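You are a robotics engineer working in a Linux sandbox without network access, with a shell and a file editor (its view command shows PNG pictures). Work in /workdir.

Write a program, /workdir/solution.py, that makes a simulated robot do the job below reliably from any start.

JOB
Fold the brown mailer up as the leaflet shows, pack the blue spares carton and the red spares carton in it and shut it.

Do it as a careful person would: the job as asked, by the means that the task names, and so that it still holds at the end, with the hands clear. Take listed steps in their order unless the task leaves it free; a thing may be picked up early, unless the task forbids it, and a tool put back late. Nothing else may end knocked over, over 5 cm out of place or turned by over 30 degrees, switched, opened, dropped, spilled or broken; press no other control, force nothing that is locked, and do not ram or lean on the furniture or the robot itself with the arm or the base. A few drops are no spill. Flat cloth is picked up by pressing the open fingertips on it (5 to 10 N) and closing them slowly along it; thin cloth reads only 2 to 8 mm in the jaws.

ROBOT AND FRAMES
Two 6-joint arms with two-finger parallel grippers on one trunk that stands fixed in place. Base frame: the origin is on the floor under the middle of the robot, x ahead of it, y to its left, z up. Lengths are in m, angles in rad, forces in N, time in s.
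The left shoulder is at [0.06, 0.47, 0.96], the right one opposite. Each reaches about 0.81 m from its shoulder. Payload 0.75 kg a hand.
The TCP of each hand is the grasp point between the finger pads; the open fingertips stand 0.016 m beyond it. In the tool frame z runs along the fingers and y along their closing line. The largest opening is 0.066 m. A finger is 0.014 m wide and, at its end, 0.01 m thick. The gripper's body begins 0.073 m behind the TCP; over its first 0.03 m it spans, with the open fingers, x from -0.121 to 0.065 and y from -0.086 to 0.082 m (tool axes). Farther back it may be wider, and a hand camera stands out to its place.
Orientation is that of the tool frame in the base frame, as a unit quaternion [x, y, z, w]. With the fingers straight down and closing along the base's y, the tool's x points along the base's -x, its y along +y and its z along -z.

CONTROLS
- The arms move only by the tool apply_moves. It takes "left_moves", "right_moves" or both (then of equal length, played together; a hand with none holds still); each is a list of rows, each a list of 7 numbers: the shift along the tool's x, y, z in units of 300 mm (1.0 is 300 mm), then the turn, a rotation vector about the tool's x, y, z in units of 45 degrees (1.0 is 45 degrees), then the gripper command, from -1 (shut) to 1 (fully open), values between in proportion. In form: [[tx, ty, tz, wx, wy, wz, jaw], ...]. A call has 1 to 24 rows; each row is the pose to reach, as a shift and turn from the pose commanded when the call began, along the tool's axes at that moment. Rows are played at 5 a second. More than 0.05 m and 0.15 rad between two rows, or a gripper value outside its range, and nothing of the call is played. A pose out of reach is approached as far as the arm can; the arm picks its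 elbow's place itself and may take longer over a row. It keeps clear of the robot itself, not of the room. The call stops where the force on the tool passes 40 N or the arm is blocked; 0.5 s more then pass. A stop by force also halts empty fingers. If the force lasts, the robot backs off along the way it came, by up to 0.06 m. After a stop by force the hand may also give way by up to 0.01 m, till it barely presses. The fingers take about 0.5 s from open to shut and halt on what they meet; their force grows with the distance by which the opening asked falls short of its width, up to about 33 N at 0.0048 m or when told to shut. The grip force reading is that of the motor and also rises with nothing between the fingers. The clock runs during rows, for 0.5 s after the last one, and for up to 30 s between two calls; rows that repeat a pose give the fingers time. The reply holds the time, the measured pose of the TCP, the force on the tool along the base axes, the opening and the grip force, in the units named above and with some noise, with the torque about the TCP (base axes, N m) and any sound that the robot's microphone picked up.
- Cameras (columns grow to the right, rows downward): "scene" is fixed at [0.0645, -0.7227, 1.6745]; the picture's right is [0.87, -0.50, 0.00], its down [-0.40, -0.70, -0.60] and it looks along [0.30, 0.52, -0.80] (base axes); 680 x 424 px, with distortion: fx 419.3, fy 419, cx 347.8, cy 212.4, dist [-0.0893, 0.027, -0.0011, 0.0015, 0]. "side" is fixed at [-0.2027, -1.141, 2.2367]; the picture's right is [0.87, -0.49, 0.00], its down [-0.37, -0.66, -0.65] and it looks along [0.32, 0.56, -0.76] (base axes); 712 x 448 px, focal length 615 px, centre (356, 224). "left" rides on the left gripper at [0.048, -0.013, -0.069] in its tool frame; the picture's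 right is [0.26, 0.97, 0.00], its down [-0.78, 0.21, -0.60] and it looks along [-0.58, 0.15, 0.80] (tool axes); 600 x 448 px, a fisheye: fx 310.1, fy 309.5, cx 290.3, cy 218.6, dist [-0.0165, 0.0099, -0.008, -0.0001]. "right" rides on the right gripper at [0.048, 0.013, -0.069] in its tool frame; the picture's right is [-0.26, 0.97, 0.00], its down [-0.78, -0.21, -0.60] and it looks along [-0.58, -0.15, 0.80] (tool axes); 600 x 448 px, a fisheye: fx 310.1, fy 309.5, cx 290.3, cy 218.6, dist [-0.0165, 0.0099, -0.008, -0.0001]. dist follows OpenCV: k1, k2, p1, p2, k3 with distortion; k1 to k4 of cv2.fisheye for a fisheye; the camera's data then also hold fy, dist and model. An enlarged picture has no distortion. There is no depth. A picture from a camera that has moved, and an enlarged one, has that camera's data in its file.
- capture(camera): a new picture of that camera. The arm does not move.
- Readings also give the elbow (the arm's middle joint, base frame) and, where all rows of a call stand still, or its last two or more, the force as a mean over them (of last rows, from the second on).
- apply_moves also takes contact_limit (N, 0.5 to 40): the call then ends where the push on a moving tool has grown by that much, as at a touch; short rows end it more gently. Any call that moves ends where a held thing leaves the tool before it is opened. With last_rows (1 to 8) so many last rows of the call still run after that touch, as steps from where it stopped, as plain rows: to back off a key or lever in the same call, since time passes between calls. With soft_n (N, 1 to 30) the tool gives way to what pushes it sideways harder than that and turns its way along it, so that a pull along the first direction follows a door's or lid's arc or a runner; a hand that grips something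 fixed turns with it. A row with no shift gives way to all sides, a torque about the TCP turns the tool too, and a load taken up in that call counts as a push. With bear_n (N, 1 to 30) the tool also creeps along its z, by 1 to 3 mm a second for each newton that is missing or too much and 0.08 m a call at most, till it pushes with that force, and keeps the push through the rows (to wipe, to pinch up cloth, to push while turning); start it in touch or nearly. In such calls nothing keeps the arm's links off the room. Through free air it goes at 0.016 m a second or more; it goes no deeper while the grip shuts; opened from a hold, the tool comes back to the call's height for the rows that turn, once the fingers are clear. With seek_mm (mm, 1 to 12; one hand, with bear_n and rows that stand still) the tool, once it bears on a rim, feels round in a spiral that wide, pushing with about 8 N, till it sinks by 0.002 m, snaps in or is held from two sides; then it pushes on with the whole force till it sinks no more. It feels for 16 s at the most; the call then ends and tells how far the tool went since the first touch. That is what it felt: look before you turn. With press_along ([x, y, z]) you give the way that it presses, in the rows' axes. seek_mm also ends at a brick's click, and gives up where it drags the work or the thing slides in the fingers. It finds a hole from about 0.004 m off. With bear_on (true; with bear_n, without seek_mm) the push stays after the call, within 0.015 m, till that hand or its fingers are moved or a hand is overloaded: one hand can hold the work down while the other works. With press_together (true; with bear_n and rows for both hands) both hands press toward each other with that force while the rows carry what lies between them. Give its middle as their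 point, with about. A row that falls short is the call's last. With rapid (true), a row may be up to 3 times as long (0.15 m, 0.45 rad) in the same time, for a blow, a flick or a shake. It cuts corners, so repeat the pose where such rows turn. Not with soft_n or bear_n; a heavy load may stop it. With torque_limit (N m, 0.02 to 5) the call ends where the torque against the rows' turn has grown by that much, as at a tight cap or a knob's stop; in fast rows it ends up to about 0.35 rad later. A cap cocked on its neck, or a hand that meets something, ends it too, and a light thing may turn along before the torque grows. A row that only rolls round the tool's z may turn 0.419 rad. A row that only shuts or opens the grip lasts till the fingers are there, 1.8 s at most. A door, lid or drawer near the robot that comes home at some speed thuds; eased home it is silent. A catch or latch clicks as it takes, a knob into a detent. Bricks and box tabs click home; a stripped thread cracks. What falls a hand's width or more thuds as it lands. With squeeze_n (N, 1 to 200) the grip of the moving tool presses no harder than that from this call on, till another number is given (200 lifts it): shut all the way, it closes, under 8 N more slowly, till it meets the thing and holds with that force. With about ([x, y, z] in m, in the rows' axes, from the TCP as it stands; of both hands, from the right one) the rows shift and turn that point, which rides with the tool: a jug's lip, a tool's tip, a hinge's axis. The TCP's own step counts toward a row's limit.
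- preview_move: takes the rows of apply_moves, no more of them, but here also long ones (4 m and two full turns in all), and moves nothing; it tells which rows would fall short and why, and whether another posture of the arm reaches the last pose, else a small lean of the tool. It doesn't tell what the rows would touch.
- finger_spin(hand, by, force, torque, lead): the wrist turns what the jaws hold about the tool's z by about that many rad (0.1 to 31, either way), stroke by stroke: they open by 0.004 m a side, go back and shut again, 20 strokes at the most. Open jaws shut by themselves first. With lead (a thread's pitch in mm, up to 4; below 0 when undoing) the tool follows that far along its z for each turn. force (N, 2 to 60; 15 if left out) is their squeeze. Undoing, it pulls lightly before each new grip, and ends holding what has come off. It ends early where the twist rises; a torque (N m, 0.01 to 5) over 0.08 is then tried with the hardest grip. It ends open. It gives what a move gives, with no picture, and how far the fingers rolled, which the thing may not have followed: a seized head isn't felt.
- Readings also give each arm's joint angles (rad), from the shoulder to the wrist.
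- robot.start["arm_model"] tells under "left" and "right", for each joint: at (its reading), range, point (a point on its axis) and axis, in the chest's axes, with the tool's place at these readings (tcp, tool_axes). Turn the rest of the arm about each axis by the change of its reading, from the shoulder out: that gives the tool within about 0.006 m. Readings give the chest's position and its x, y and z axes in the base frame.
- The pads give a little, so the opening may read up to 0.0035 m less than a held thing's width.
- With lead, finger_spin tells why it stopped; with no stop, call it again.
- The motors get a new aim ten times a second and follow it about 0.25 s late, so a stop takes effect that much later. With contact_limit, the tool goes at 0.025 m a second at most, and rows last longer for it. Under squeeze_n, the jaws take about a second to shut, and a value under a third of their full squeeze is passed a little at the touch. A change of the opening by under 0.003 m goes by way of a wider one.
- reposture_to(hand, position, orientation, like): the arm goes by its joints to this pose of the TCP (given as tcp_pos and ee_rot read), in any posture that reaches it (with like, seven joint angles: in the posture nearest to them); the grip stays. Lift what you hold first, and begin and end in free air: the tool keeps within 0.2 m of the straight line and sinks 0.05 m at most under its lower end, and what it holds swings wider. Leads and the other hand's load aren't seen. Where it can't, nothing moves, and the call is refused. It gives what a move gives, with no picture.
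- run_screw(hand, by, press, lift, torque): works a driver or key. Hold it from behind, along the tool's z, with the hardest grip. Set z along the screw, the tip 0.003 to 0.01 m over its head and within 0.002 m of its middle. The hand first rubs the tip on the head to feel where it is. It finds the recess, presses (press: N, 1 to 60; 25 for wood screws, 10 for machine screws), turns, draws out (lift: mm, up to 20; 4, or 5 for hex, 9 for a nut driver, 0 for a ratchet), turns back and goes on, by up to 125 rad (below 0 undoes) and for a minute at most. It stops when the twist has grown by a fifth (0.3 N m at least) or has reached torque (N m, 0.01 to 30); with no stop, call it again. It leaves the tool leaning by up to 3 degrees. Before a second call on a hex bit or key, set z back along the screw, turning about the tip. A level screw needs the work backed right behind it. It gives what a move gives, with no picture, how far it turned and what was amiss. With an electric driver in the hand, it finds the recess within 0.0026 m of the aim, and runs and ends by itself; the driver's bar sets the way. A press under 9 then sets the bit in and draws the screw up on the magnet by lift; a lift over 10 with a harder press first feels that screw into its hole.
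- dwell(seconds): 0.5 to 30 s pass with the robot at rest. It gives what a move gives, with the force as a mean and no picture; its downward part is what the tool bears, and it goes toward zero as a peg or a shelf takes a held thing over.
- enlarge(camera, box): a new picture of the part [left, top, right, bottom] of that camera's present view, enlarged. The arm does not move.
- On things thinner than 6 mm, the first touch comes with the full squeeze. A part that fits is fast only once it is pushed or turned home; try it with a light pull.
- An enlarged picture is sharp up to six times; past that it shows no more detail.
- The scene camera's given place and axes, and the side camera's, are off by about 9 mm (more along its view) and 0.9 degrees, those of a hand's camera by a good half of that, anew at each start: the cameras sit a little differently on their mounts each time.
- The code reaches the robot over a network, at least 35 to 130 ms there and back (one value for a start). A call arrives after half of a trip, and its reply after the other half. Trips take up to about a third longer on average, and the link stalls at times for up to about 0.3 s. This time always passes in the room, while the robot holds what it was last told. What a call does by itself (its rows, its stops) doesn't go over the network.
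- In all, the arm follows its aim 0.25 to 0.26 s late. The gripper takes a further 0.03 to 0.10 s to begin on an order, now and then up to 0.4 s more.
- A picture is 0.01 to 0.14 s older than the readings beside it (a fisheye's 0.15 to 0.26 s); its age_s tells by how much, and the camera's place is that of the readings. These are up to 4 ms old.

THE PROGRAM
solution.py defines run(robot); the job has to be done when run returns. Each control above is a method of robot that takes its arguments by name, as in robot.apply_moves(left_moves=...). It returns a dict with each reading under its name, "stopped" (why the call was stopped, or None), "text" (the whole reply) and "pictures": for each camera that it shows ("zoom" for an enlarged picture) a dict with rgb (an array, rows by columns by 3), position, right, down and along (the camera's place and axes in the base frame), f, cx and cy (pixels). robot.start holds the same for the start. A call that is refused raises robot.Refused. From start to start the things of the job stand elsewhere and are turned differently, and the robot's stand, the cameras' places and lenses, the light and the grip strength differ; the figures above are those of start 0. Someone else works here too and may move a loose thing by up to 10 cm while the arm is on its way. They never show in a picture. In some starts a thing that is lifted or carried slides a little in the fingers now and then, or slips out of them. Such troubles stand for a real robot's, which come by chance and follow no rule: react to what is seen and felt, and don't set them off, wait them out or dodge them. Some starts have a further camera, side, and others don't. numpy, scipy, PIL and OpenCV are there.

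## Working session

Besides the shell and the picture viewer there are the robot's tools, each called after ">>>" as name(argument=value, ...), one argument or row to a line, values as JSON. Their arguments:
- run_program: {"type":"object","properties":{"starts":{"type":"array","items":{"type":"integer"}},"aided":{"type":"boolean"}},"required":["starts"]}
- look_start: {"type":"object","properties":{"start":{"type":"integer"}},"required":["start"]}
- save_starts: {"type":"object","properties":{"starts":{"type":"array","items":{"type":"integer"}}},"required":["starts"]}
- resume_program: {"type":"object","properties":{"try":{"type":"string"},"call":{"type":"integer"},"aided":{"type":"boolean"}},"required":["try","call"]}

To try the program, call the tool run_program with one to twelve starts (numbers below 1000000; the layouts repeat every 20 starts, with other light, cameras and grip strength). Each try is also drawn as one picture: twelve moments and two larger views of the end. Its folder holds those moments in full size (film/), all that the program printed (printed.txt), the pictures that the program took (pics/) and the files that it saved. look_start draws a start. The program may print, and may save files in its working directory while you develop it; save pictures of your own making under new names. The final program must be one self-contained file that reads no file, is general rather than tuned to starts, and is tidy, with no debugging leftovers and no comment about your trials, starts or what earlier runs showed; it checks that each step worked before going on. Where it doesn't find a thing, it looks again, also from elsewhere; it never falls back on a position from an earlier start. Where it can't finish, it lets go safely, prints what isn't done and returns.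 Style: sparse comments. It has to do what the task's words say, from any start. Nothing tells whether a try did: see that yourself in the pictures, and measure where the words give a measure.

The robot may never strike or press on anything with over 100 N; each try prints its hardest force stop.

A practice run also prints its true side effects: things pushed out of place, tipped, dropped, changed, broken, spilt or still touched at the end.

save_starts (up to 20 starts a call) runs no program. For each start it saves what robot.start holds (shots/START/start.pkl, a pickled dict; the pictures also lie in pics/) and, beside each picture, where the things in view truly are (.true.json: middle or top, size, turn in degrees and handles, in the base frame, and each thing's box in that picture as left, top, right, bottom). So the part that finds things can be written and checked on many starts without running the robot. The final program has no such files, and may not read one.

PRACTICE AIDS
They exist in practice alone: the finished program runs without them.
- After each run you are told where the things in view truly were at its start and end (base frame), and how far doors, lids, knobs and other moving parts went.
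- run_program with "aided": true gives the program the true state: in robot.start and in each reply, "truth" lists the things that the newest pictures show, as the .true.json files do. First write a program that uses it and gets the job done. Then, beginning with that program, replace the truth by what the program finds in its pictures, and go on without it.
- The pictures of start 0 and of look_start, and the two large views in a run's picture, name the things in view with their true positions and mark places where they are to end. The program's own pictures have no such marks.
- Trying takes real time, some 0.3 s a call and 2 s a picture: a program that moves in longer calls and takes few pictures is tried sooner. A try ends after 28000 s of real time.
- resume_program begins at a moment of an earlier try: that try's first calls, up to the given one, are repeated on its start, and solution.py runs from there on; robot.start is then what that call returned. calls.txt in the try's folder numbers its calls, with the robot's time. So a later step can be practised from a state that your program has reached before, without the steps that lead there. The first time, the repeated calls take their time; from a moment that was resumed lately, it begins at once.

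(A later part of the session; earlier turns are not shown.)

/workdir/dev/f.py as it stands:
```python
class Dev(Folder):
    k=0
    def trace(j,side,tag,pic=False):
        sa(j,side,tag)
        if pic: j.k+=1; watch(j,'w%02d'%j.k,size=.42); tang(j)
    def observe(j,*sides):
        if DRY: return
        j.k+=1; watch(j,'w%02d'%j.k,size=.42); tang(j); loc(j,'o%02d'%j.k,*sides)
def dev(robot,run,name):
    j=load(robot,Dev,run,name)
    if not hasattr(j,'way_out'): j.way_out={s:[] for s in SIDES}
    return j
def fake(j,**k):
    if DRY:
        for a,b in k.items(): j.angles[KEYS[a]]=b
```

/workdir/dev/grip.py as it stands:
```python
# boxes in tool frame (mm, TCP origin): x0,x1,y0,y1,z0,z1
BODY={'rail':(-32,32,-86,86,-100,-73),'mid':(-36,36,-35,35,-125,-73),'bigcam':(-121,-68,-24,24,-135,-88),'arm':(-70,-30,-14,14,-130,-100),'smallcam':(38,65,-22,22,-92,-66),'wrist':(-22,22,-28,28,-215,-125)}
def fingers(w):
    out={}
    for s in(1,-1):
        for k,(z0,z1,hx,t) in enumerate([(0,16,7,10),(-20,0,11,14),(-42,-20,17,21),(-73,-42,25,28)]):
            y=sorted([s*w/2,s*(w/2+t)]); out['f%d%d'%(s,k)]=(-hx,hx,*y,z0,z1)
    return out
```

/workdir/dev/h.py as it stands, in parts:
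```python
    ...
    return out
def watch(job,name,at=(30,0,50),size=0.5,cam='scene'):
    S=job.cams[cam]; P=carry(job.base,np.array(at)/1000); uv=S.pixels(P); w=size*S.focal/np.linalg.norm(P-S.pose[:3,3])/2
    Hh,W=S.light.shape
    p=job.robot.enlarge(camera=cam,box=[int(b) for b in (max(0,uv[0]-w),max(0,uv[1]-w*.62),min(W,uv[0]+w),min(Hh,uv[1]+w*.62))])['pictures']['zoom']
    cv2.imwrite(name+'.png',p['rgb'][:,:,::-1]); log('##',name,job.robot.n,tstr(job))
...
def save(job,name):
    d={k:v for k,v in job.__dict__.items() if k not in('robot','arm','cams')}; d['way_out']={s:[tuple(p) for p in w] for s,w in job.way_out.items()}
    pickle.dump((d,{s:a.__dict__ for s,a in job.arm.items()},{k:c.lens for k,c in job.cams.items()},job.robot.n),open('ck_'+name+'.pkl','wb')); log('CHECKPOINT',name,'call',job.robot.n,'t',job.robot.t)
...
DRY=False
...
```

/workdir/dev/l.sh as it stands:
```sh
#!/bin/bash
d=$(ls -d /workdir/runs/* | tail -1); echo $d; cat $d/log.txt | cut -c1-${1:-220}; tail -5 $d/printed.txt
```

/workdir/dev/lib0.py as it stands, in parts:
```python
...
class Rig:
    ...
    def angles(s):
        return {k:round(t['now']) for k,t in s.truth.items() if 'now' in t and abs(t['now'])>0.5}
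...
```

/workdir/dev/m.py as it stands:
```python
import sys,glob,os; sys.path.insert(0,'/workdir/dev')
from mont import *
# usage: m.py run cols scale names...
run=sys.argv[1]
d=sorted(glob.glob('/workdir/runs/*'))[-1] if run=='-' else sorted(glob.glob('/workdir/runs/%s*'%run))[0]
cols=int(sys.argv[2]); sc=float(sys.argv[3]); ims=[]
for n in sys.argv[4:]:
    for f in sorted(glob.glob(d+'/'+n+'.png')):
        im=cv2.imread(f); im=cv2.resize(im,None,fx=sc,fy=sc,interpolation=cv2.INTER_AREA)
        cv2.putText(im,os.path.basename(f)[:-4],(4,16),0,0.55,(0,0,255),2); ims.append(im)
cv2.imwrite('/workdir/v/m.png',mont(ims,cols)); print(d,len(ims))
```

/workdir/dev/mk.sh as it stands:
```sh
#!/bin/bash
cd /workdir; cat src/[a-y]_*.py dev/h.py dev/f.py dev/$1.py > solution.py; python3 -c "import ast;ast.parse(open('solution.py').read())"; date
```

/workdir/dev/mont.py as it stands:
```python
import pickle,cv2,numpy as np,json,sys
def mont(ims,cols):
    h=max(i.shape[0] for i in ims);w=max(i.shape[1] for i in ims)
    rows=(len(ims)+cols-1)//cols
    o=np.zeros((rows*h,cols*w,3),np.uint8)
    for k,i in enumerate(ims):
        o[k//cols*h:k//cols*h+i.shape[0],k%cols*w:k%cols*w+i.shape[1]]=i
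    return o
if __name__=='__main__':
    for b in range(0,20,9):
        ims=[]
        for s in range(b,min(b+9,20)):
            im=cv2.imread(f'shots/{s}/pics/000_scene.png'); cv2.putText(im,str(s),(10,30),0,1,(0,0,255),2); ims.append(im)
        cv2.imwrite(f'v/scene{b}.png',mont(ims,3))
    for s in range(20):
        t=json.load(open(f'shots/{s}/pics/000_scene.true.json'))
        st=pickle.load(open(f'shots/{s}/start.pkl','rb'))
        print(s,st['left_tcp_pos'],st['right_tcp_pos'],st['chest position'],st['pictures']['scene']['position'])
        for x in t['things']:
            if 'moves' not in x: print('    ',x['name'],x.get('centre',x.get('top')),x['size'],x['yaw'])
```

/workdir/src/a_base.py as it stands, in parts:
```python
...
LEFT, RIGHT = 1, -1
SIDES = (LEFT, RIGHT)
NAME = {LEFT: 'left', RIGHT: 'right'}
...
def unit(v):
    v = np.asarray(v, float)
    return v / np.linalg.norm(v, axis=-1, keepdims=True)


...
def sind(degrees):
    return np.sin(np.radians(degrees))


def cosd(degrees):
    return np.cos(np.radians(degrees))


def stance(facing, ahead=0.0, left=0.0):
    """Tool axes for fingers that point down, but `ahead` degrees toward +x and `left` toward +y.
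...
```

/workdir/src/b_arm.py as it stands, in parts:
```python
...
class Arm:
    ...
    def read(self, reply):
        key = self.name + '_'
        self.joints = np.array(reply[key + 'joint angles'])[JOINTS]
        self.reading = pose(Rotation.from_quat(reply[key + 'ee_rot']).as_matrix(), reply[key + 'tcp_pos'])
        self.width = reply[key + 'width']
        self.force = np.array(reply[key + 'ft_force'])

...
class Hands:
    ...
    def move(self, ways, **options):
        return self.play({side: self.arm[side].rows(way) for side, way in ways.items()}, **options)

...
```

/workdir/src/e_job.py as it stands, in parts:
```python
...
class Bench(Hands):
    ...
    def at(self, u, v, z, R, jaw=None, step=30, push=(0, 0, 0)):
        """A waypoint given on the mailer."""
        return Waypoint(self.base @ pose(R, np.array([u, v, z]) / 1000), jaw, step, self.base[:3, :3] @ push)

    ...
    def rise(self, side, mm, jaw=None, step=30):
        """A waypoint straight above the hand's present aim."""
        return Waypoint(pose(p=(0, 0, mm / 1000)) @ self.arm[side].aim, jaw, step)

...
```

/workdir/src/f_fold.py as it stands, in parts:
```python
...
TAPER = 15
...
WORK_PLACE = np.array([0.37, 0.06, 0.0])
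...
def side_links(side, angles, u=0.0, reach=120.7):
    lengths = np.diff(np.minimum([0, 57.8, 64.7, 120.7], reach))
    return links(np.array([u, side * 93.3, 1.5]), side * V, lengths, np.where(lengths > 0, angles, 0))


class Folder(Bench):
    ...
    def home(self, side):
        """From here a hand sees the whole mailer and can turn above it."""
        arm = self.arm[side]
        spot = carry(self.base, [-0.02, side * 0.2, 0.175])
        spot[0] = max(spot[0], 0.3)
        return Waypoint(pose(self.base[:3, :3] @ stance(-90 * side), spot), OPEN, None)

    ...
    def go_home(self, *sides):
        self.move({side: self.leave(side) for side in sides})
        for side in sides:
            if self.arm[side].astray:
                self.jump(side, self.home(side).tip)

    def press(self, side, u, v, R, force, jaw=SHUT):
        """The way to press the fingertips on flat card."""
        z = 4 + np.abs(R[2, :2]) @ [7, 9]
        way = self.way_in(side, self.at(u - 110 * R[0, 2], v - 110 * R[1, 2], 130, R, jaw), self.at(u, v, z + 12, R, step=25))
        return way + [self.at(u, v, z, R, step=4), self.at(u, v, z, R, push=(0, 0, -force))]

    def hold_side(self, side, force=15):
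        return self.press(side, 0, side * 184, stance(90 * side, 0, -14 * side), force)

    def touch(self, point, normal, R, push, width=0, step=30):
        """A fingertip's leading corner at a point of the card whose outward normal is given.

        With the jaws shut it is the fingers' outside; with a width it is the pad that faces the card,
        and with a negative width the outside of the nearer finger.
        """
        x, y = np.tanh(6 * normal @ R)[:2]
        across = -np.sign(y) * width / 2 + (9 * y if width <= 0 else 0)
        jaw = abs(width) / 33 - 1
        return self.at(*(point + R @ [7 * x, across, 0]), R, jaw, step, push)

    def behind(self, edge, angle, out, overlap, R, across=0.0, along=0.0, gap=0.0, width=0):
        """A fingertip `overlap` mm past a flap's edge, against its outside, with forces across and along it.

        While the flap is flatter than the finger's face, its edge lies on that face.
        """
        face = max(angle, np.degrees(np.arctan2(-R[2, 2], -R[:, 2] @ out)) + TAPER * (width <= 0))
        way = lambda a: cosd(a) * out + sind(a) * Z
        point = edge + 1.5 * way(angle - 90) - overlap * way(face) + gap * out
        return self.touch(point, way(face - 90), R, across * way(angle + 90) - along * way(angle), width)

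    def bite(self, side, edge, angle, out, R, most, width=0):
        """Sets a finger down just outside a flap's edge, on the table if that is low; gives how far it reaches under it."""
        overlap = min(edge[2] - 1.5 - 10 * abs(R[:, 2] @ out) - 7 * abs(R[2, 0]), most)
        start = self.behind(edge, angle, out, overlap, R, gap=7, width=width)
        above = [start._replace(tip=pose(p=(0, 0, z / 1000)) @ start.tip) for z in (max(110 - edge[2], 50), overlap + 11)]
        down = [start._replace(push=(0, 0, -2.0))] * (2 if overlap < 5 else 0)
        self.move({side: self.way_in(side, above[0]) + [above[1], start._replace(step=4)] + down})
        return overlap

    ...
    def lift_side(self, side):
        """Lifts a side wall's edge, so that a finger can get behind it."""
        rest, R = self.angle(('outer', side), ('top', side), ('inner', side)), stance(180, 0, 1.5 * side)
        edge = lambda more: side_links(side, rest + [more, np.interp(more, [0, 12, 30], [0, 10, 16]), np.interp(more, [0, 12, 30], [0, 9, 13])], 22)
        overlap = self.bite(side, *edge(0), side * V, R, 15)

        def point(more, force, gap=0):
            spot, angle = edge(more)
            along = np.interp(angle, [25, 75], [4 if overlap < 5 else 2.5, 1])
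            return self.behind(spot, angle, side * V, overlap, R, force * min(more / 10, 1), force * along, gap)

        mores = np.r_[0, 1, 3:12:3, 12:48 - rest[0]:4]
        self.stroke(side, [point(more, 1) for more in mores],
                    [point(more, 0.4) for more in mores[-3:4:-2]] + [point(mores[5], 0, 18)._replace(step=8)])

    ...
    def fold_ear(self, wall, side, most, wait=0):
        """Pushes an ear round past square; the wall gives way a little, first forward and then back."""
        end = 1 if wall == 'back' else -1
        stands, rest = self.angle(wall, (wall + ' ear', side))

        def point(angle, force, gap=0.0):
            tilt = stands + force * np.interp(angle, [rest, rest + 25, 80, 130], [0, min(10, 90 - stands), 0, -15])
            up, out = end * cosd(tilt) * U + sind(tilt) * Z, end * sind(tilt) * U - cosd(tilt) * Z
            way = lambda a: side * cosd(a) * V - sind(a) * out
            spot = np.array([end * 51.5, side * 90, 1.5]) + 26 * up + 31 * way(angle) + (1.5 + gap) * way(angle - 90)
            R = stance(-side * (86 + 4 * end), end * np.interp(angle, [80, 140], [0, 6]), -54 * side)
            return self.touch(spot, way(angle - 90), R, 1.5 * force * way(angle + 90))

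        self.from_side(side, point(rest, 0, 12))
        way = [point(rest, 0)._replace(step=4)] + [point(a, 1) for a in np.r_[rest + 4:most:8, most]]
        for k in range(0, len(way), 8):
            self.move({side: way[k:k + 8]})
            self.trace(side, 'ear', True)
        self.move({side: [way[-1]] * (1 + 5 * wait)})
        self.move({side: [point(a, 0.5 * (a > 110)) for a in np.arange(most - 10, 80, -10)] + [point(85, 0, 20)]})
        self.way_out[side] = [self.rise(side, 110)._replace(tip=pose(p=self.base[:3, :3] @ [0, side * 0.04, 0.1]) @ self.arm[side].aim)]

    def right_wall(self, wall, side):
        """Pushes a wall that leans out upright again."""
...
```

View /workdir/v/m.png

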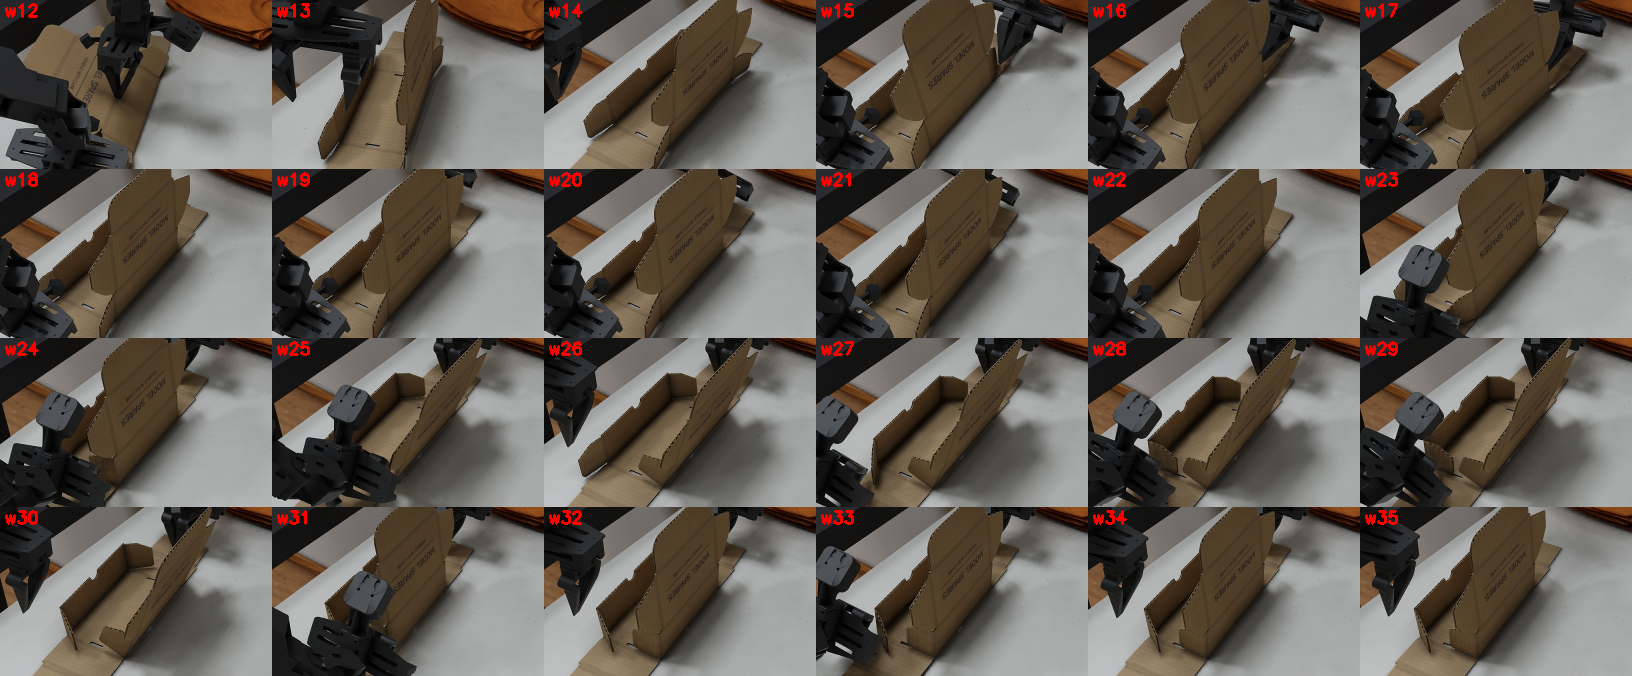

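```bash
cd /workdir
python3 - <<'E'
s=open('src/f_fold.py').read()
s=s.replace("""            tilt = stands + force * np.interp(angle, [rest, rest + 25, 80, 130], [0, min(10, 90 - stands), 0, -15])
""","""            tilt = np.interp(angle, [0, 25, 50, 100, 130], [stands, min(stands + 10, 92), min(stands + 10, 92), 72, 68])
""")
s=s.replace("R, 1.5 * force * way(angle + 90))","R, force * (1.5 * way(angle + 90) + 0.5 * (angle > 55) * unit(out + Z)))")
old=s[s.index("    def touch("):s.index("    def bite(")]
new='''    def touch(self, point, normal, R, push, width=0, step=30):
        """A fingertip's leading corner at a point of the card whose outward normal is given.

        With a width the jaws stand that far open, and its sign picks the finger along the tool's y.
        """
        x, y = np.tanh(6 * normal @ R)[:2]
        across = 4.5 * y - width / 2 - 4.5 * np.sign(width) if width else 9 * y
        return self.at(*(point + R @ [7 * x, across, 0]), R, abs(width) / 33 - 1, step, push)

    def behind(self, edge, angle, out, overlap, R, across=0.0, along=0.0, gap=0.0, width=0):
        """A fingertip `overlap` mm past a flap's edge, against its outside, with forces across and along it.

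        While the flap is flatter than the finger's face, its edge lies on that face. A width above 0
        uses the outer finger's pad, one below 0 the inner finger's back.
        """
        face = max(angle, np.degrees(np.arctan2(-R[2, 2], -R[:, 2] @ out)) + TAPER * (width <= 0))
        way = lambda a: cosd(a) * out + sind(a) * Z
        point = edge + 1.5 * way(angle - 90) - overlap * way(face) + gap * out
        push = across * way(angle + 90) - along * way(angle)
        return self.touch(point, way(face - 90), R, push, width * np.sign(out @ R[:, 1]))

'''
s=s.replace(old,new)
s=s.replace("stance(180, 0, 1.5 * side)\n        edge = lambda more: side_links(side, rest + [more, np.interp(more, [0, 12, 30], [0, 10, 16]), np.interp(more, [0, 12, 30], [0, 9, 13])], 22)",
 "stance(180, 0, 1.5 * side)\n        edge = lambda more: side_links(side, rest + [more, np.interp(more, [0, 12, 30], [0, 10, 16]), np.interp(more, [0, 12, 30], [0, 9, 13])], -22)")
s+='''
    def hold_base(self, side, force=15):
        return self.press(side, 8, side * 35, stance(180, 20, -20 * side), force)

    def roll_side(self, side):
        """Pushes a lifted side wall up and its inner wall over, till the jaws straddle it."""
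        rest, out, u = self.angle(('outer', side), ('top', side), ('inner', side)), side * V, -10
        R = stance(180, 8, -15 * side)
        overlap = self.bite(side, *side_links(side, rest, u), out, R, 24, -42)
        way = []
        for outer in np.r_[rest[0]:91:6, 91]:
            bent = min((outer - rest[0]) / 12, 1)
            edge, angle = side_links(side, [outer, *(rest[1:] + bent * np.array([14, 11]))], u)
            way.append(self.behind(edge, angle, out, np.interp(angle, [60, 90], [overlap, 24]), R, bent,
                                   np.interp(angle, [25, 75], [2.5, 0.3]), width=-42))
        self.move({side: [way[0]._replace(step=3)] + way[1:]})
        self.trace(side, 'outer up', True)
        way = [self.behind(*side_links(side, [91, top, np.interp(top, [15, 90], [11, 15])], u, 64.7 + 33), out, 0, R, 2.2, width=-42)
               for top in np.r_[rest[1] + 24:85:10, 85]]
        self.move({side: way + [way[-1]]})
        self.trace(side, 'over', True)

    def pinch_side(self, side):
        """Goes down astride the side wall and pinches its tab home."""
        u = -10
        for z, lean, width in ((48, 12, 42), (38, 8, 39), (28, 4, 34), (19, 0, 28), (16, 0, 20), (16, 0, 14), (16, 0, 7)):
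            R = stance(180, 8, -lean * side)
            point = self.at(u, side * (95 - max(width, 10) / 2), z - sind(lean) * width / 2, R, width / 33 - 1, 6, -3 * Z)
            self.move({side: [point, point]})
            self.trace(side, 'pinch', True)
        self.move({side: [point._replace(jaw=0.0, push=(0, 0, 0))] * 3 + [self.rise(side, 70, step=15)]})
        self.way_out[side] = [self.rise(side, 50)]
'''
open('src/f_fold.py','w').write(s)
s=open('dev/h.py').read()
s=s.replace("def watch(job,name,at=(30,0,50),size=0.5,cam='scene'):","def watch(job,name,at=None,size=0.5,cam='scene'):\n    at=getattr(job,'focus',(30,0,50)) if at is None else at; size=getattr(job,'size',size)")
open('dev/h.py','w').write(s)
E
cat > dev/x5.py <<'E'
def run(robot):
    j=dev(robot,'050','up')
    for side,walls in ((LEFT,('back','front')),(RIGHT,('front',))):
        j.move({-side:j.hold_side(-side)})
        for wall in walls:
            j.fold_ear(wall,side,158,3*(not DRY)); fake(j,**{NAME[side][0]+wall[0].upper()+'E':88}); j.go_home(side);  j.observe(side)
        if side==RIGHT:
            for wall in('back','front'):
                j.right_wall(wall,side); j.go_home(side);  j.observe(side)
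        j.go_home(-side)
    j.observe(*SIDES); save(j,'up')
    j.move({LEFT:j.hold_base(LEFT)}); j.observe(RIGHT); save(j,'held'); j.focus=(0,-90,40); j.size=.3
    j.lift_side(RIGHT); j.go_home(RIGHT); fake(j,rO=22); j.observe(RIGHT); save(j,'lifted')
    if j.angle(('outer',RIGHT))<12: return
    j.roll_side(RIGHT); fake(j,rO=90,rTp=85,rI=15); j.go_home(LEFT); j.observe(LEFT); save(j,'over')
    j.pinch_side(RIGHT); j.go_home(RIGHT); j.observe(*SIDES); save(j,'right')
E
dev/mk.sh x5 && python3 dev/dry.py | cut -c1-150 | tail -27
```

```text
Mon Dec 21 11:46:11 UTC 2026
 7 hh224 | r ->[61,-80,40] q3>70 q4 74..76 q5>51 q6 -109..-107 body(2,mid,r.wing) fing(-7,f13,r.wing) z23 x0.39
 6 hh226 | r ->[80,-85,27] q3>68 q4 74..76 q5>51 q6 -109..-107 body(2,mid,r.wing) fing(-6,f13,r.wing) z14 x0.39
19 hh236 | r ->[-20,-200,175] q3>68 q4 0..74 q5>52 q6 -110..-51 body(6,mid,r.wing) fing(-3,f-10,r.wing) z14 x0.41
21 hh234 | r ->[-78,-84,32] q3>82 q4 6..100 q5>45 q6 -139..-56 body(21,smallcam,r.inner) fing(8,f-11,front) z19 x0.25
 7 hh228 | r ->[-61,-82,36] q3>106 q4 96..99 q5>45 q6 -136..-132 body(17,smallcam,r.inner) fing(-5,f-10,front) z19 x0.25
 6 hh229 | r ->[-81,-85,26] q3>106 q4 97..101 q5>45 q6 -138..-133 body(16,smallcam,r.inner) fing(-3,f-10,front) z14 x0.25
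22 hh237 | r ->[-20,-200,175] q3>79 q4 0..101 q5>45 q6 -139..-51 body(20,smallcam,r.inner) fing(12,f-11,r.front ear) z14 x0.25
38 hh157 | l ->[-20,200,175] q3>109 q4 0..24 q5>29 q6 -49..110 body(30,smallcam,l.wing) fing(1,f-10,l.inner) z78 x0.27
25 hh106 | l ->[8,35,9] q3>108 q4 -26..-1 q5>14 q6 -111..-54 body(7,mid,front) fing(1,f-10,base) z49 x0.22
23 hh123 | r ->[-22,-230,0] q3>80 q4 -1..0 q5>48 q6 -142..-57 body(40,rail,r.wing) fing(4,f-10,r.inner) z81 x0.27
 6 hh116 | r ->[-22,-223,0] q3>92 q4 -1..-1 q5>48 q6 -141..-141 body(40,rail,r.wing) fing(-3,f-10,r.inner) z81 x0.27
15 hh81 | r ->[-22,-165,101] q3>78 q4 -1..0 q5>49 q6 -141..-136 body(37,rail,tuck) fing(-3,f-10,r.inner) z81 x0.27
 7 hh89 | r ->[-22,-232,44] q3>81 q4 -1..0 q5>54 q6 -142..-137 body(39,rail,r.wing) fing(41,f-10,r.inner) z125 x0.99
20 hh128 | r ->[-20,-200,175] q3>79 q4 -1..0 q5>54 q6 -142..-51 body(41,rail,r.wing) fing(42,f-10,r.inner) z125 x0.99
25 hh143 | r ->[-9,-242,14] q3>81 q4 1..19 q5>28 q6 -166..-58 body(60,rail,r.inner) fing(2,f-10,r.inner) z72 x0.28
15 hh61 | r ->[-6,-107,88] q3>83 q4 8..19 q5>28 q6 -165..-140 body(28,smallcam,tuck) fing(-3,f-10,r.inner) z72 x0.28
 9 hh12 | r ->[-5,-73,50] q3>77 q4 7..8 q5>44 q6 -140..-137 body(1,smallcam,lid) fing(0,f10,r.front ear) z108 x0.37
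25 hh6 | l ->[-20,200,175] q3>108 q4 -26..0 q5>14 q6 -111..-49 body(7,mid,front) fing(1,f-10,base) z49 x0.22
 3 hh136 | r ->[-10,-74,44] q3>76 q4 3..5 q5>45 q6 -136..-134 body(4,smallcam,r.wing) fing(-5,f-10,r.inner) z107 x0.36
 3 hh140 | r ->[-10,-75,35] q3>72 q4 0..1 q5>48 q6 -132..-131 body(7,smallcam,r.wing) fing(-5,f-10,r.inner) z106 x0.36
 3 hh146 | r ->[-10,-78,27] q3>69 q4 -3..-1 q5>52 q6 -129..-128 body(7,smallcam,r.wing) fing(-8,f-11,r.inner) z104 x0.35
 3 hh135 | r ->[-10,-81,19] q3>65 q4 -6..-5 q5>56 q6 -127..-126 body(8,smallcam,r.wing) fing(-6,f-11,r.inner) z102 x0.25
 2 hh140 | r ->[-10,-85,16] q3>67 q4 -6..-6 q5>57 q6 -126..-126 body(8,smallcam,r.wing) fing(-8,f-12,r.inner) z99 x0.26
 2 hh143 | r ->[-10,-88,16] q3>68 q4 -6..-6 q5>56 q6 -126..-126 body(8,smallcam,r.wing) fing(-8,f-12,r.inner) z99 x0.26
 2 hh145 | r ->[-10,-90,16] q3>68 q4 -6..-6 q5>56 q6 -126..-126 body(8,smallcam,r.wing) fing(-9,f-12,r.inner) z99 x0.26
 8 hh111 | r ->[-10,-90,86] q3>66 q4 -6..-6 q5>56 q6 -127..-126 body(5,smallcam,tuck) fing(-8,f-11,r.inner) z99 x0.26
19 hh86 | r ->[-20,-200,175] q3>62 q4 -6..0 q5>65 q6 -128..-51 body(4,smallcam,tuck) fing(15,f-13,tuck) z169 x0.99
```

```bash
cd /workdir && python3 - <<'E'
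s=open('src/f_fold.py').read()
s=s.replace("v - 110 * R[1, 2], 130, R, jaw)","v - 110 * R[1, 2] + 30 * side, 130, R, jaw)")
s=s.replace("side * V, -10\n        R = stance(180, 8, -15 * side)","side * V, -14\n        R = stance(180, 10, -17 * side)")
s=s.replace("        u = -10\n","        u = -14\n").replace("R = stance(180, 8, -lean * side)","R = stance(180, 10, -lean * side)")
s=s.replace("stance(180, 20, -20 * side), force)","stance(180, 18, -18 * side), force)")
open('src/f_fold.py','w').write(s)
E
sed -i "s/j=dev(robot,'050','up')/j=dev(robot,'050','up'); j.angles['lid']=1/" dev/x5.py; dev/mk.sh x5 && python3 dev/dry.py | cut -c1-150 | tail -19 | awk 'NR==1 || (NR>6 && NR<13) || NR>16'
```

```text
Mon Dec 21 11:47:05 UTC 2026
26 hh119 | l ->[8,35,9] q3>105 q4 -18..0 q5>18 q6 -118..-54 body(8,smallcam,l.wing) fing(1,f-10,base) z53 x0.23
25 hh143 | r ->[-12,-241,13] q3>81 q4 1..24 q5>24 q6 -171..-58 body(60,rail,r.inner) fing(2,f-10,r.inner) z66 x0.27
15 hh58 | r ->[-10,-107,87] q3>87 q4 9..24 q5>24 q6 -170..-141 body(37,smallcam,tuck) fing(-4,f-10,r.inner) z66 x0.27
 9 hh15 | r ->[-8,-73,50] q3>81 q4 7..8 q5>39 q6 -140..-138 body(13,smallcam,r.wing) fing(0,f10,r.front ear) z103 x0.36
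26 hh7 | l ->[-20,200,175] q3>105 q4 -18..0 q5>18 q6 -118..-49 body(8,smallcam,l.wing) fing(1,f-10,base) z53 x0.23
 3 hh137 | r ->[-14,-74,44] q3>78 q4 1..4 q5>41 q6 -135..-132 body(16,smallcam,r.wing) fing(-5,f-10,r.inner) z104 x0.35
 3 hh139 | r ->[-14,-75,35] q3>75 q4 -2..0 q5>45 q6 -130..-128 body(19,smallcam,r.wing) fing(-5,f-10,r.inner) z104 x0.35
 2 hh145 | r ->[-14,-90,16] q3>71 q4 -8..-8 q5>53 q6 -124..-124 body(19,smallcam,r.wing) fing(-9,f-12,r.inner) z97 x0.25
 8 hh111 | r ->[-14,-90,86] q3>69 q4 -8..-7 q5>53 q6 -125..-124 body(19,smallcam,r.wing) fing(-8,f-11,r.inner) z97 x0.25
19 hh86 | r ->[-20,-200,175] q3>65 q4 -7..0 q5>62 q6 -126..-51 body(22,smallcam,tuck) fing(25,f-10,r.inner) z167 x0.99
```

```bash
cd /workdir && python3 - <<'E'
s=open('src/f_fold.py').read()
s=s.replace("self.press(side, 8, side * 35, stance(180, 18, -18 * side), force)","self.press(side, -8, side * 35, stance(180, 8, -25 * side), force)")
s=s.replace("""        R = stance(180, 10, -17 * side)
        overlap = self.bite(side, *side_links(side, rest, u), out, R, 24, -42)""","""        lean = lambda outer: stance(180, np.interp(outer, [50, 90], [4, 10]), -side * np.interp(outer, [50, 90], [6, 17]))
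        overlap = self.bite(side, *side_links(side, rest, u), out, lean(rest[0]), 24, -42)""")
s=s.replace("[overlap, 24]), R, bent,","[overlap, 24]), lean(outer), bent,").replace("64.7 + 33), out, 0, R, 2.2","64.7 + 33), out, 0, lean(90), 2.2")
open('src/f_fold.py','w').write(s)
E
dev/mk.sh x5 && python3 dev/dry.py | cut -c1-150 | tail -19 | awk 'NR==1 || (NR>6 && NR<11)'; cat > dev/x6.py <<'E'
def run(robot):
    j=dev(robot,'050','up'); j.angles['lid']=1; j.place=WORK_PLACE.copy(); fake(j,lFE=88,lBE=88,rFE=88,rO=90,rTp=90,rI=90)
    j.move({RIGHT:j.hold_base(RIGHT)})
    j.lift_side(LEFT); j.go_home(LEFT); fake(j,lO=22)
    j.roll_side(LEFT); fake(j,lO=90,lTp=85,lI=15); j.go_home(RIGHT)
    j.pinch_side(LEFT); j.go_home(LEFT)
E
dev/mk.sh x6 && python3 dev/dry.py | cut -c1-150 | head -12; dev/mk.sh x5
```

```text
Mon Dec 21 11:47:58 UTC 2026
27 hh135 | l ->[-8,35,9] q3>108 q4 1..27 q5>17 q6 -155..-56 body(9,smallcam,l.wing) fing(0,f-13,l.front ear) z49 x0.23
24 hh146 | r ->[-13,-246,18] q3>80 q4 0..5 q5>39 q6 -151..-58 body(57,rail,r.wing) fing(3,f-11,r.inner) z95 x0.36
15 hh70 | r ->[-10,-107,87] q3>87 q4 3..9 q5>39 q6 -150..-141 body(37,smallcam,tuck) fing(-3,f-10,r.inner) z95 x0.36
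 9 hh21 | r ->[-8,-73,50] q3>81 q4 7..8 q5>39 q6 -140..-138 body(13,smallcam,r.wing) fing(0,f10,r.front ear) z103 x0.36
27 hh16 | l ->[-20,200,175] q3>108 q4 0..27 q5>17 q6 -155..-49 body(9,smallcam,l.wing) fing(0,f-13,l.front ear) z49 x0.23
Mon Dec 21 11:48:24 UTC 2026
26 hh135 | r ->[-8,-35,9] q3>81 q4 1..15 q5>26 q6 -136..-56 body(8,smallcam,r.wing) fing(-5,f13,r.inner) z48 x0.22
24 hh134 | l ->[-22,230,0] q3>110 q4 -2..0 q5>36 q6 -150..-57 body(46,rail,l.wing) fing(4,f10,l.inner) z81 x0.23
 6 hh127 | l ->[-22,223,0] q3>121 q4 -2..-2 q5>36 q6 -149..-148 body(45,rail,l.wing) fing(-3,f10,l.inner) z81 x0.23
15 hh90 | l ->[-22,165,101] q3>109 q4 -2..-1 q5>36 q6 -148..-142 body(44,smallcam,l.wing) fing(-3,f10,l.inner) z81 x0.23
 7 hh98 | l ->[-22,232,44] q3>112 q4 -1..-1 q5>43 q6 -150..-143 body(45,smallcam,l.wing) fing(41,f-10,l.inner) z125 x0.99
20 hh137 | l ->[-20,200,175] q3>109 q4 -1..0 q5>43 q6 -150..-58 body(48,rail,l.wing) fing(42,f10,l.inner) z125 x0.99
24 hh146 | l ->[-13,246,18] q3>110 q4 0..7 q5>29 q6 -164..-65 body(58,rail,l.wing) fing(3,f11,l.inner) z95 x0.31
15 hh70 | l ->[-10,107,87] q3>117 q4 3..11 q5>29 q6 -163..-149 body(37,smallcam,tuck) fing(-3,f10,l.inner) z95 x0.31
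 9 hh22 | l ->[-8,73,50] q3>112 q4 9..10 q5>26 q6 -149..-146 body(14,smallcam,l.wing) fing(0,f-10,l.front ear) z103 x0.32
27 hh17 | r ->[-20,-200,175] q3>84 q4 0..15 q5>26 q6 -136..-39 body(8,smallcam,r.wing) fing(-5,f13,r.inner) z48 x0.22
 3 hh137 | l ->[-14,74,44] q3>110 q4 0..5 q5>28 q6 -141..-136 body(17,smallcam,l.wing) fing(-5,f10,l.inner) z104 x0.31
 3 hh139 | l ->[-14,76,35] q3>108 q4 -4..-2 q5>32 q6 -133..-131 body(20,smallcam,l.wing) fing(-5,f10,l.inner) z104 x0.31
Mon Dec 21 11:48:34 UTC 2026
```

```bash
cd /workdir && sed -i 's/self.press(side, -8, side \* 35, stance(180, 8, -25 \* side), force)/self.press(side, -8, side * 31, stance(180, 8, -24 * side), force)/; s/for top in np.r_\[rest\[1\] + 24:85:10, 85\]/for top in np.r_[rest[1] + 24:70:10, 70]/; s/for z, lean, width in ((48, 12, 42)/for z, lean, width in ((58, 16, 42), (48, 12, 42)/' src/f_fold.py && dev/mk.sh x5 && python3 dev/dry.py | cut -c1-100 | tail -20 | awk 'NR==1 || (NR>6 && NR<12)'
```

```text
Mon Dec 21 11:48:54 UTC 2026
27 hh129 | l ->[-8,31,9] q3>106 q4 1..23 q5>18 q6 -150..-56 body(9,smallcam,l.wing) fing(1,f-10,base
24 hh142 | r ->[-13,-246,18] q3>80 q4 0..5 q5>39 q6 -151..-58 body(57,rail,r.wing) fing(3,f-11,r.inn
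15 hh64 | r ->[-10,-107,87] q3>87 q4 3..9 q5>39 q6 -150..-141 body(37,smallcam,tuck) fing(-3,f-10,r.
 7 hh25 | r ->[-8,-74,61] q3>81 q4 7..8 q5>40 q6 -140..-138 body(13,smallcam,r.wing) fing(4,f10,r.fr
27 hh16 | l ->[-20,200,175] q3>106 q4 0..23 q5>18 q6 -150..-49 body(9,smallcam,l.wing) fing(1,f-10,b
 3 hh133 | r ->[-14,-74,52] q3>81 q4 6..7 q5>39 q6 -137..-136 body(16,smallcam,r.wing) fing(-1,f10,r
```

>>> resume_program(
  try="050_start19",
  call=190,
  aided=true,
)

```text
start 19: the program ran to its end; ended at 580 s after 70 calls; force stops 2, the hardest at 41 N; side effects: mailer is still touched; picture: runs/051_start19/film.png
truly, at the start (base frame, m): brown mailer middle [0.351, 0.015, 0.741], turned -65.0 degrees; blue spares carton middle [0.625, -0.107, 0.748], turned 157.0 degrees; brown mailer inside top [0.354, 0.017, 0.743], turned -65.0 degrees; red spares carton middle [0.524, -0.144, 0.748], turned -38.0 degrees; brown mailer right inner wall middle [0.429, -0.154, 0.741], turned to -0.0 degrees (shut 90.0, open 0.0); brown mailer right wall top middle [0.416, -0.126, 0.741], turned to -0.0 degrees (shut 90.0, open 0.0); brown mailer right outer wall middle [0.402, -0.096, 0.741], turned to -0.0 degrees (shut 90.0, open 0.0); brown mailer right front ear middle [0.326, -0.12, 0.741], turned to -0.0 degrees (shut 90.0, open 0.0); fifth rib middle [0.459, -0.373, 0.762], turned 0.0 degrees; third rib middle [0.491, -0.369, 0.762], turned 0.0 degrees; brown mailer left outer wall middle [0.3, 0.126, 0.741], turned to -0.0 degrees (shut 90.0, open 0.0); brown mailer right back ear middle [0.47, -0.054, 0.741], turned to 0.0 degrees (shut 90.0, open 0.0); brown mailer left wall top middle [0.286, 0.156, 0.741], turned to -0.0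 degrees (shut 90.0, open 0.0); brown mailer left back ear middle [0.376, 0.15, 0.741], turned to 0.0 degrees (shut 90.0, open 0.0); brown mailer left inner wall middle [0.273, 0.184, 0.741], turned to -0.0 degrees (shut 90.0, open 0.0); seventh rib middle [0.523, -0.377, 0.762], turned 0.0 degrees
truly, at the end (base frame, m): brown mailer middle [0.39, 0.088, 0.741], turned -91.0 degrees; blue spares carton middle [0.625, -0.107, 0.748], turned 157.0 degrees; brown mailer inside top [0.394, 0.088, 0.743], turned -91.0 degrees; red spares carton middle [0.524, -0.144, 0.748], turned -38.0 degrees; brown mailer left back ear middle [0.43, 0.19, 0.771], turned to 54.7 degrees (shut 90.0, open 0.0); brown mailer left outer wall middle [0.393, 0.21, 0.741], turned to 0.0 degrees (shut 90.0, open 0.0); brown mailer left front ear middle [0.348, 0.194, 0.773], turned to 49.0 degrees (shut 90.0, open 0.0); brown mailer left wall top middle [0.394, 0.243, 0.742], turned to 0.3 degrees (shut 90.0, open 0.0); brown mailer back wall middle [0.446, 0.087, 0.77], turned to 81.6 degrees (shut 90.0, open 0.0); brown mailer front wall middle [0.329, 0.089, 0.768], turned to 70.0 degrees (shut 90.0, open 0.0); brown mailer left lid wing middle [0.456, 0.19, 0.849], turned to -0.1 degrees (shut 90.0, open 0.0); brown mailer left inner wall middle [0.395, 0.274, 0.742], turned to 0.1 degrees (shut 90.0, open 0.0); brown mailer lid middle [0.453, 0.086, 0.849], turned to 4.8 degrees (shut 90.0, open 0.0); brown mailer right lid wing middle [0.451, -0.017, 0.849], turned to 1.4 degrees (shut 90.0, open 0.0); brown mailer tuck flap middle [0.458, 0.086, 0.924], turned to 0.7 degrees (shut 90.0, open 0.0); brown mailer right back ear middle [0.446, -0.026, 0.768], turned to -7.9 degrees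 (shut 90.0, open 0.0)
truly, parts that move: brown mailer right inner wall turns from 90 (shut) to 0 (open) degrees: -0 at the start, -0 to 0.5 on the way, 0.4 at the end; brown mailer right wall top turns from 90 (shut) to 0 (open) degrees: -0 at the start, -0.5 to -0 on the way, -0.4 at the end; brown mailer right outer wall turns from 90 (shut) to 0 (open) degrees: -0 at the start, -0.7 to 1.9 on the way, 0.6 at the end; brown mailer right front ear turns from 90 (shut) to 0 (open) degrees: -0 at the start, -12.9 to 7.6 on the way, -1.7 at the end; brown mailer left outer wall turns from 90 (shut) to 0 (open) degrees: -0 at the start, -2 to 4.4 on the way, 0 at the end; brown mailer right back ear turns from 90 (shut) to 0 (open) degrees: 0 at the start, -26.4 to 0 on the way, -7.9 at the end; brown mailer left wall top turns from 90 (shut) to 0 (open) degrees: -0 at the start, -0.2 to 1 on the way, 0.3 at the end; brown mailer left back ear turns from 90 (shut) to 0 (open) degrees: 0 at the start, -26.4 to 95.5 on the way, 54.7 at the end
```

```bash
cd /workdir && dev/l.sh 190 | grep -v '^## w'; python3 dev/m.py - 6 0.4 'w*'
```

```text
/workdir/runs/051_start19
   ear l [53.9, 120.3, 43.5] e [30.5, 33.8, 13.6] w 0.0 lBE=55 lFE=50 rBE=-8 rFE=-13  | box err -18 -3 -7.5 tilt 0
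   ear l [76.1, 98.4, 44.7] e [36.0, 39.2, 12.0] w 0.0 B=86 lBE=55 lFE=50 rBE=-8  | box err -18 -3 -7.5 tilt 0
## o38 202 moved [-14.5, -5.2, -7.8] [(213, 340)] back 86.5 B=86 F=87 Lid=5 rBE=-8 rFE=-13  | box err -4 2 0.2 tilt 0
   ear l [-2.6, 122.4, 38.5] e [21.0, 32.8, 9.4] w 0.1 lBE=55 lFE=50 rBE=-8 rFE=-13  | box err -4 2 0.2 tilt 0
   ear l [-16.5, 89.3, 42.7] e [22.8, 30.7, 9.3] w 0.1 F=86 lBE=55 lFE=49 rBE=-8  | box err -5 2 1.2 tilt 0
## o41 212 moved [-0.8, -0.1, 0.5] [(228, 371)] back 86.3 B=86 F=86 Lid=5 rBE=-8 rFE=-13  | box err -4 3 0.8 tilt 0
   ear r [-23.8, -119.5, 45.9] e [18.2, -1.2, 23.6] w 0.0 F=84 lBE=55 lFE=49 rBE=-8 rFE=-10  | box err 5 12 -1.2 tilt 0
   ear r [-13.6, -85.7, 53.7] e [10.1, 3.2, 24.7] w 0.0 F=84 lBE=55 lFE=49 rBE=-8 rFE=-10  | box err 5 12 -1.2 tilt 0
   ear r [-23.4, -60.8, 55.4] e [15.9, -2.1, 22.0] w 0.0 F=84 lBE=55 lFE=49 rBE=-8 rFE=-10 rW=2  | box err 6 13 -1.2 tilt 0
## o45 228 moved [8.4, 10.8, -1.3] [(278, 350)] back 84.65 lBE=55 lFE=49 rFE=-10  | box err -2 2 0.0 tilt 0
   right r [74.9, -79.5, 67.5] e [13.5, 0.1, 27.8] w 0.0 B=87 Lid=5 lBE=55 lFE=49 rBE=-8  | box err -5 2 -1.0 tilt 0
## o47 235 moved [-3.7, -0.3, -1.0] [(268, 344)] back 85.95 lBE=55 lFE=49 rBE=-8 rFE=-10  | box err -1 2 0.0 tilt 0
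   right r [-36.6, -85.8, 61.9] e [24.3, -4.3, 25.5] w 0.1 F=94 lBE=55 lFE=49 rBE=-8 rFE=8  | box err 9 24 0.0 tilt 0
## o49 243 moved [14.9, 19.3, 0.7] [(213, 367)] back 84.8 B=85 F=70 lBE=55 lFE=49  | box err -4 2 0.3 tilt 0
## o50 248 moved [-0.9, -0.9, 0.0] [(278, 433), (282, 373)] back 84.25 lBE=55 lFE=49 rBE=-8 rFE=-2  | box err -3 3 0.3 tilt 0
CHECKPOINT up call 248 t 553.4
## o51 252 moved [1.2, 0.2, -0.7] [(203, 313)] back 81.6 B=82 F=70 Lid=5 lBE=55 lFE=49 rBE=-8  | box err -5 3 1.0 tilt 0
CHECKPOINT held call 252 t 561.7
   touch r [-14.3, -214.9, 22.1] e [7.7, 8.5, 21.5] w 0.0 B=82 F=70 lBE=55 lFE=49 rFE=-2  | box err -5 3 1.0 tilt 0
   stroke r [-13.1, -164.8, 123.3] e [8.9, -0.5, 22.7] w 0.0 B=82 F=70 Lid=5 lBE=55 lFE=49 rFE=-2  | box err -5 3 1.0 tilt 0
## o53 260 moved [0.1, 0.3, 0.0] [(225, 338)] back 81.6 B=82 F=70 Lid=5 lBE=55 lFE=49 rBE=-8  | box err -5 2 0.9 tilt 0
CHECKPOINT lifted call 260 t 579.7
/workdir/runs/051_start19 18
```

View /workdir/v/m.png

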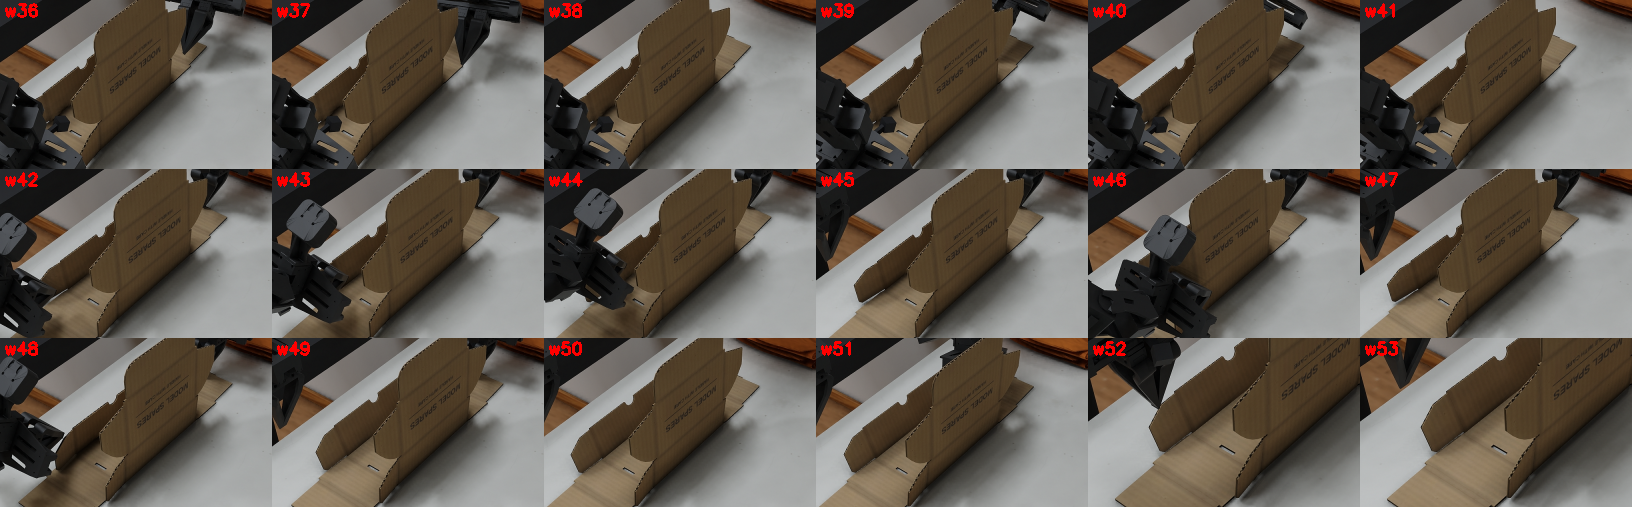

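```bash
cd /workdir; cat > dev/x5.py <<'E'
def run(robot):
    j=dev(robot,'050','work'); j.angles['lid']=1; j.observe(*SIDES)
    for side in SIDES:
        j.move({-side:j.hold_side(-side)})
        for wall in ('back','front'):
            for k in range(2):
                j.fold_ear(wall,side,158,3*(not DRY)); fake(j,**{NAME[side][0]+wall[0].upper()+'E':88}); j.go_home(side);  j.observe(side)
                if j.angle((wall+' ear',side))>78: break
            else: return
        if side==RIGHT:
            for wall in('back','front'):
                j.right_wall(wall,side); j.go_home(side);  j.observe(side)
        j.go_home(-side)
    j.observe(*SIDES); save(j,'up')
    j.move({LEFT:j.hold_base(LEFT)}); j.observe(RIGHT); save(j,'held'); j.focus=(0,-90,40); j.size=.3
    j.lift_side(RIGHT); j.go_home(RIGHT); fake(j,rO=22); j.observe(RIGHT); save(j,'lifted')
    if j.angle(('outer',RIGHT))<12: return
    j.roll_side(RIGHT); fake(j,rO=90,rTp=70,rI=15); j.go_home(LEFT); j.observe(LEFT); save(j,'over')
    j.pinch_side(RIGHT); j.go_home(RIGHT); j.observe(*SIDES); save(j,'right')
E
sed -i 's/for k in range(0, len(way), 8):/for k in range(0, len(way), 12):/; s/self.move({side: way\[k:k + 8\]})/self.move({side: way[k:k + 12]})/' src/f_fold.py; dev/mk.sh x5 && python3 dev/dry.py | cut -c1-100 | tail -1
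```

```text
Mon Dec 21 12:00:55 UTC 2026
19 hh86 | r ->[-20,-200,175] q3>66 q4 -8..0 q5>63 q6 -121..-44 body(44,smallcam,tuck) fing(20,f-10,r
```

>>> resume_program(
  try="050_start19",
  call=117,
  aided=true,
)

```text
start 19: the program ran to its end; ended at 480 s after 110 calls; force stops 0; side effects: none; picture: runs/052_start19/film.png
truly, at the start (base frame, m): brown mailer middle [0.351, 0.015, 0.741], turned -65.0 degrees; blue spares carton middle [0.625, -0.107, 0.748], turned 157.0 degrees; brown mailer inside top [0.354, 0.017, 0.743], turned -65.0 degrees; red spares carton middle [0.524, -0.144, 0.748], turned -38.0 degrees; brown mailer right inner wall middle [0.429, -0.154, 0.741], turned to -0.0 degrees (shut 90.0, open 0.0); brown mailer right wall top middle [0.416, -0.126, 0.741], turned to -0.0 degrees (shut 90.0, open 0.0); brown mailer right outer wall middle [0.402, -0.096, 0.741], turned to -0.0 degrees (shut 90.0, open 0.0); brown mailer right front ear middle [0.326, -0.12, 0.741], turned to -0.0 degrees (shut 90.0, open 0.0); fifth rib middle [0.459, -0.373, 0.762], turned 0.0 degrees; third rib middle [0.491, -0.369, 0.762], turned 0.0 degrees; brown mailer left outer wall middle [0.3, 0.126, 0.741], turned to -0.0 degrees (shut 90.0, open 0.0); brown mailer right back ear middle [0.47, -0.054, 0.741], turned to 0.0 degrees (shut 90.0, open 0.0); brown mailer left wall top middle [0.286, 0.156, 0.741], turned to -0.0 degrees (shut 90.0, open 0.0); brown mailer left back ear middle [0.376, 0.15, 0.741], turned to 0.0 degrees (shut 90.0, open 0.0); brown mailer left inner wall middle [0.273, 0.184, 0.741], turned to -0.0 degrees (shut 90.0, open 0.0); seventh rib middle [0.523, -0.377, 0.762], turned 0.0 degrees
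truly, at the end (base frame, m): brown mailer middle [0.382, 0.068, 0.741], turned -86.0 degrees; blue spares carton middle [0.625, -0.107, 0.748], turned 157.0 degrees; brown mailer inside top [0.386, 0.068, 0.743], turned -86.0 degrees; red spares carton middle [0.524, -0.144, 0.748], turned -38.0 degrees; brown mailer right lid wing middle [0.441, -0.031, 0.85], turned to 0.9 degrees (shut 90.0, open 0.0); brown mailer left lid wing middle [0.426, 0.175, 0.85], turned to 0.0 degrees (shut 90.0, open 0.0); brown mailer right inner wall middle [0.395, -0.114, 0.767], turned to 1.1 degrees (shut 90.0, open 0.0); brown mailer right wall top middle [0.393, -0.085, 0.756], turned to 5.1 degrees (shut 90.0, open 0.0); brown mailer left inner wall middle [0.368, 0.254, 0.742], turned to 0.4 degrees (shut 90.0, open 0.0); brown mailer right front ear middle [0.358, -0.024, 0.77], turned to 89.8 degrees (shut 90.0, open 0.0); brown mailer left back ear middle [0.409, 0.173, 0.77], turned to 54.6 degrees (shut 90.0, open 0.0); brown mailer left wall top middle [0.37, 0.222, 0.742], turned to -0.4 degrees (shut 90.0, open 0.0); brown mailer right outer wall middle [0.391, -0.053, 0.748], turned to 13.5 degrees (shut 90.0, open 0.0); brown mailer left front ear middle [0.345, 0.152, 0.77], turned to 98.6 degrees (shut 90.0, open 0.0); brown mailer right back ear middle [0.419, -0.018, 0.77], turned to 93.0 degrees (shut 90.0, open 0.0); brown mailer left outer wall middle [0.373, 0.19, 0.742], turned to 0.1 degrees (shut 90.0, open 0.0)
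truly, parts that move: brown mailer right inner wall turns from 90 (shut) to 0 (open) degrees: -0 at the start, -0 to 14.2 on the way, 1.1 at the end; brown mailer right wall top turns from 90 (shut) to 0 (open) degrees: -0 at the start, -0.5 to 16.1 on the way, 5.1 at the end; brown mailer right outer wall turns from 90 (shut) to 0 (open) degrees: -0 at the start, -0.7 to 43 on the way, 13.5 at the end; brown mailer right front ear turns from 90 (shut) to 0 (open) degrees: -0 at the start, -12.9 to 172 on the way, 89.8 at the end; brown mailer left outer wall turns from 90 (shut) to 0 (open) degrees: -0 at the start, -2.1 to 1.4 on the way, 0.1 at the end; brown mailer right back ear turns from 90 (shut) to 0 (open) degrees: 0 at the start, -26.4 to 161.9 on the way, 93 at the end; brown mailer left wall top turns from 90 (shut) to 0 (open) degrees: -0 at the start, -0.5 to 1.1 on the way, -0.4 at the end; brown mailer left back ear turns from 90 (shut) to 0 (open) degrees: 0 at the start, -26.4 to 95.5 on the way, 54.6 at the end
```

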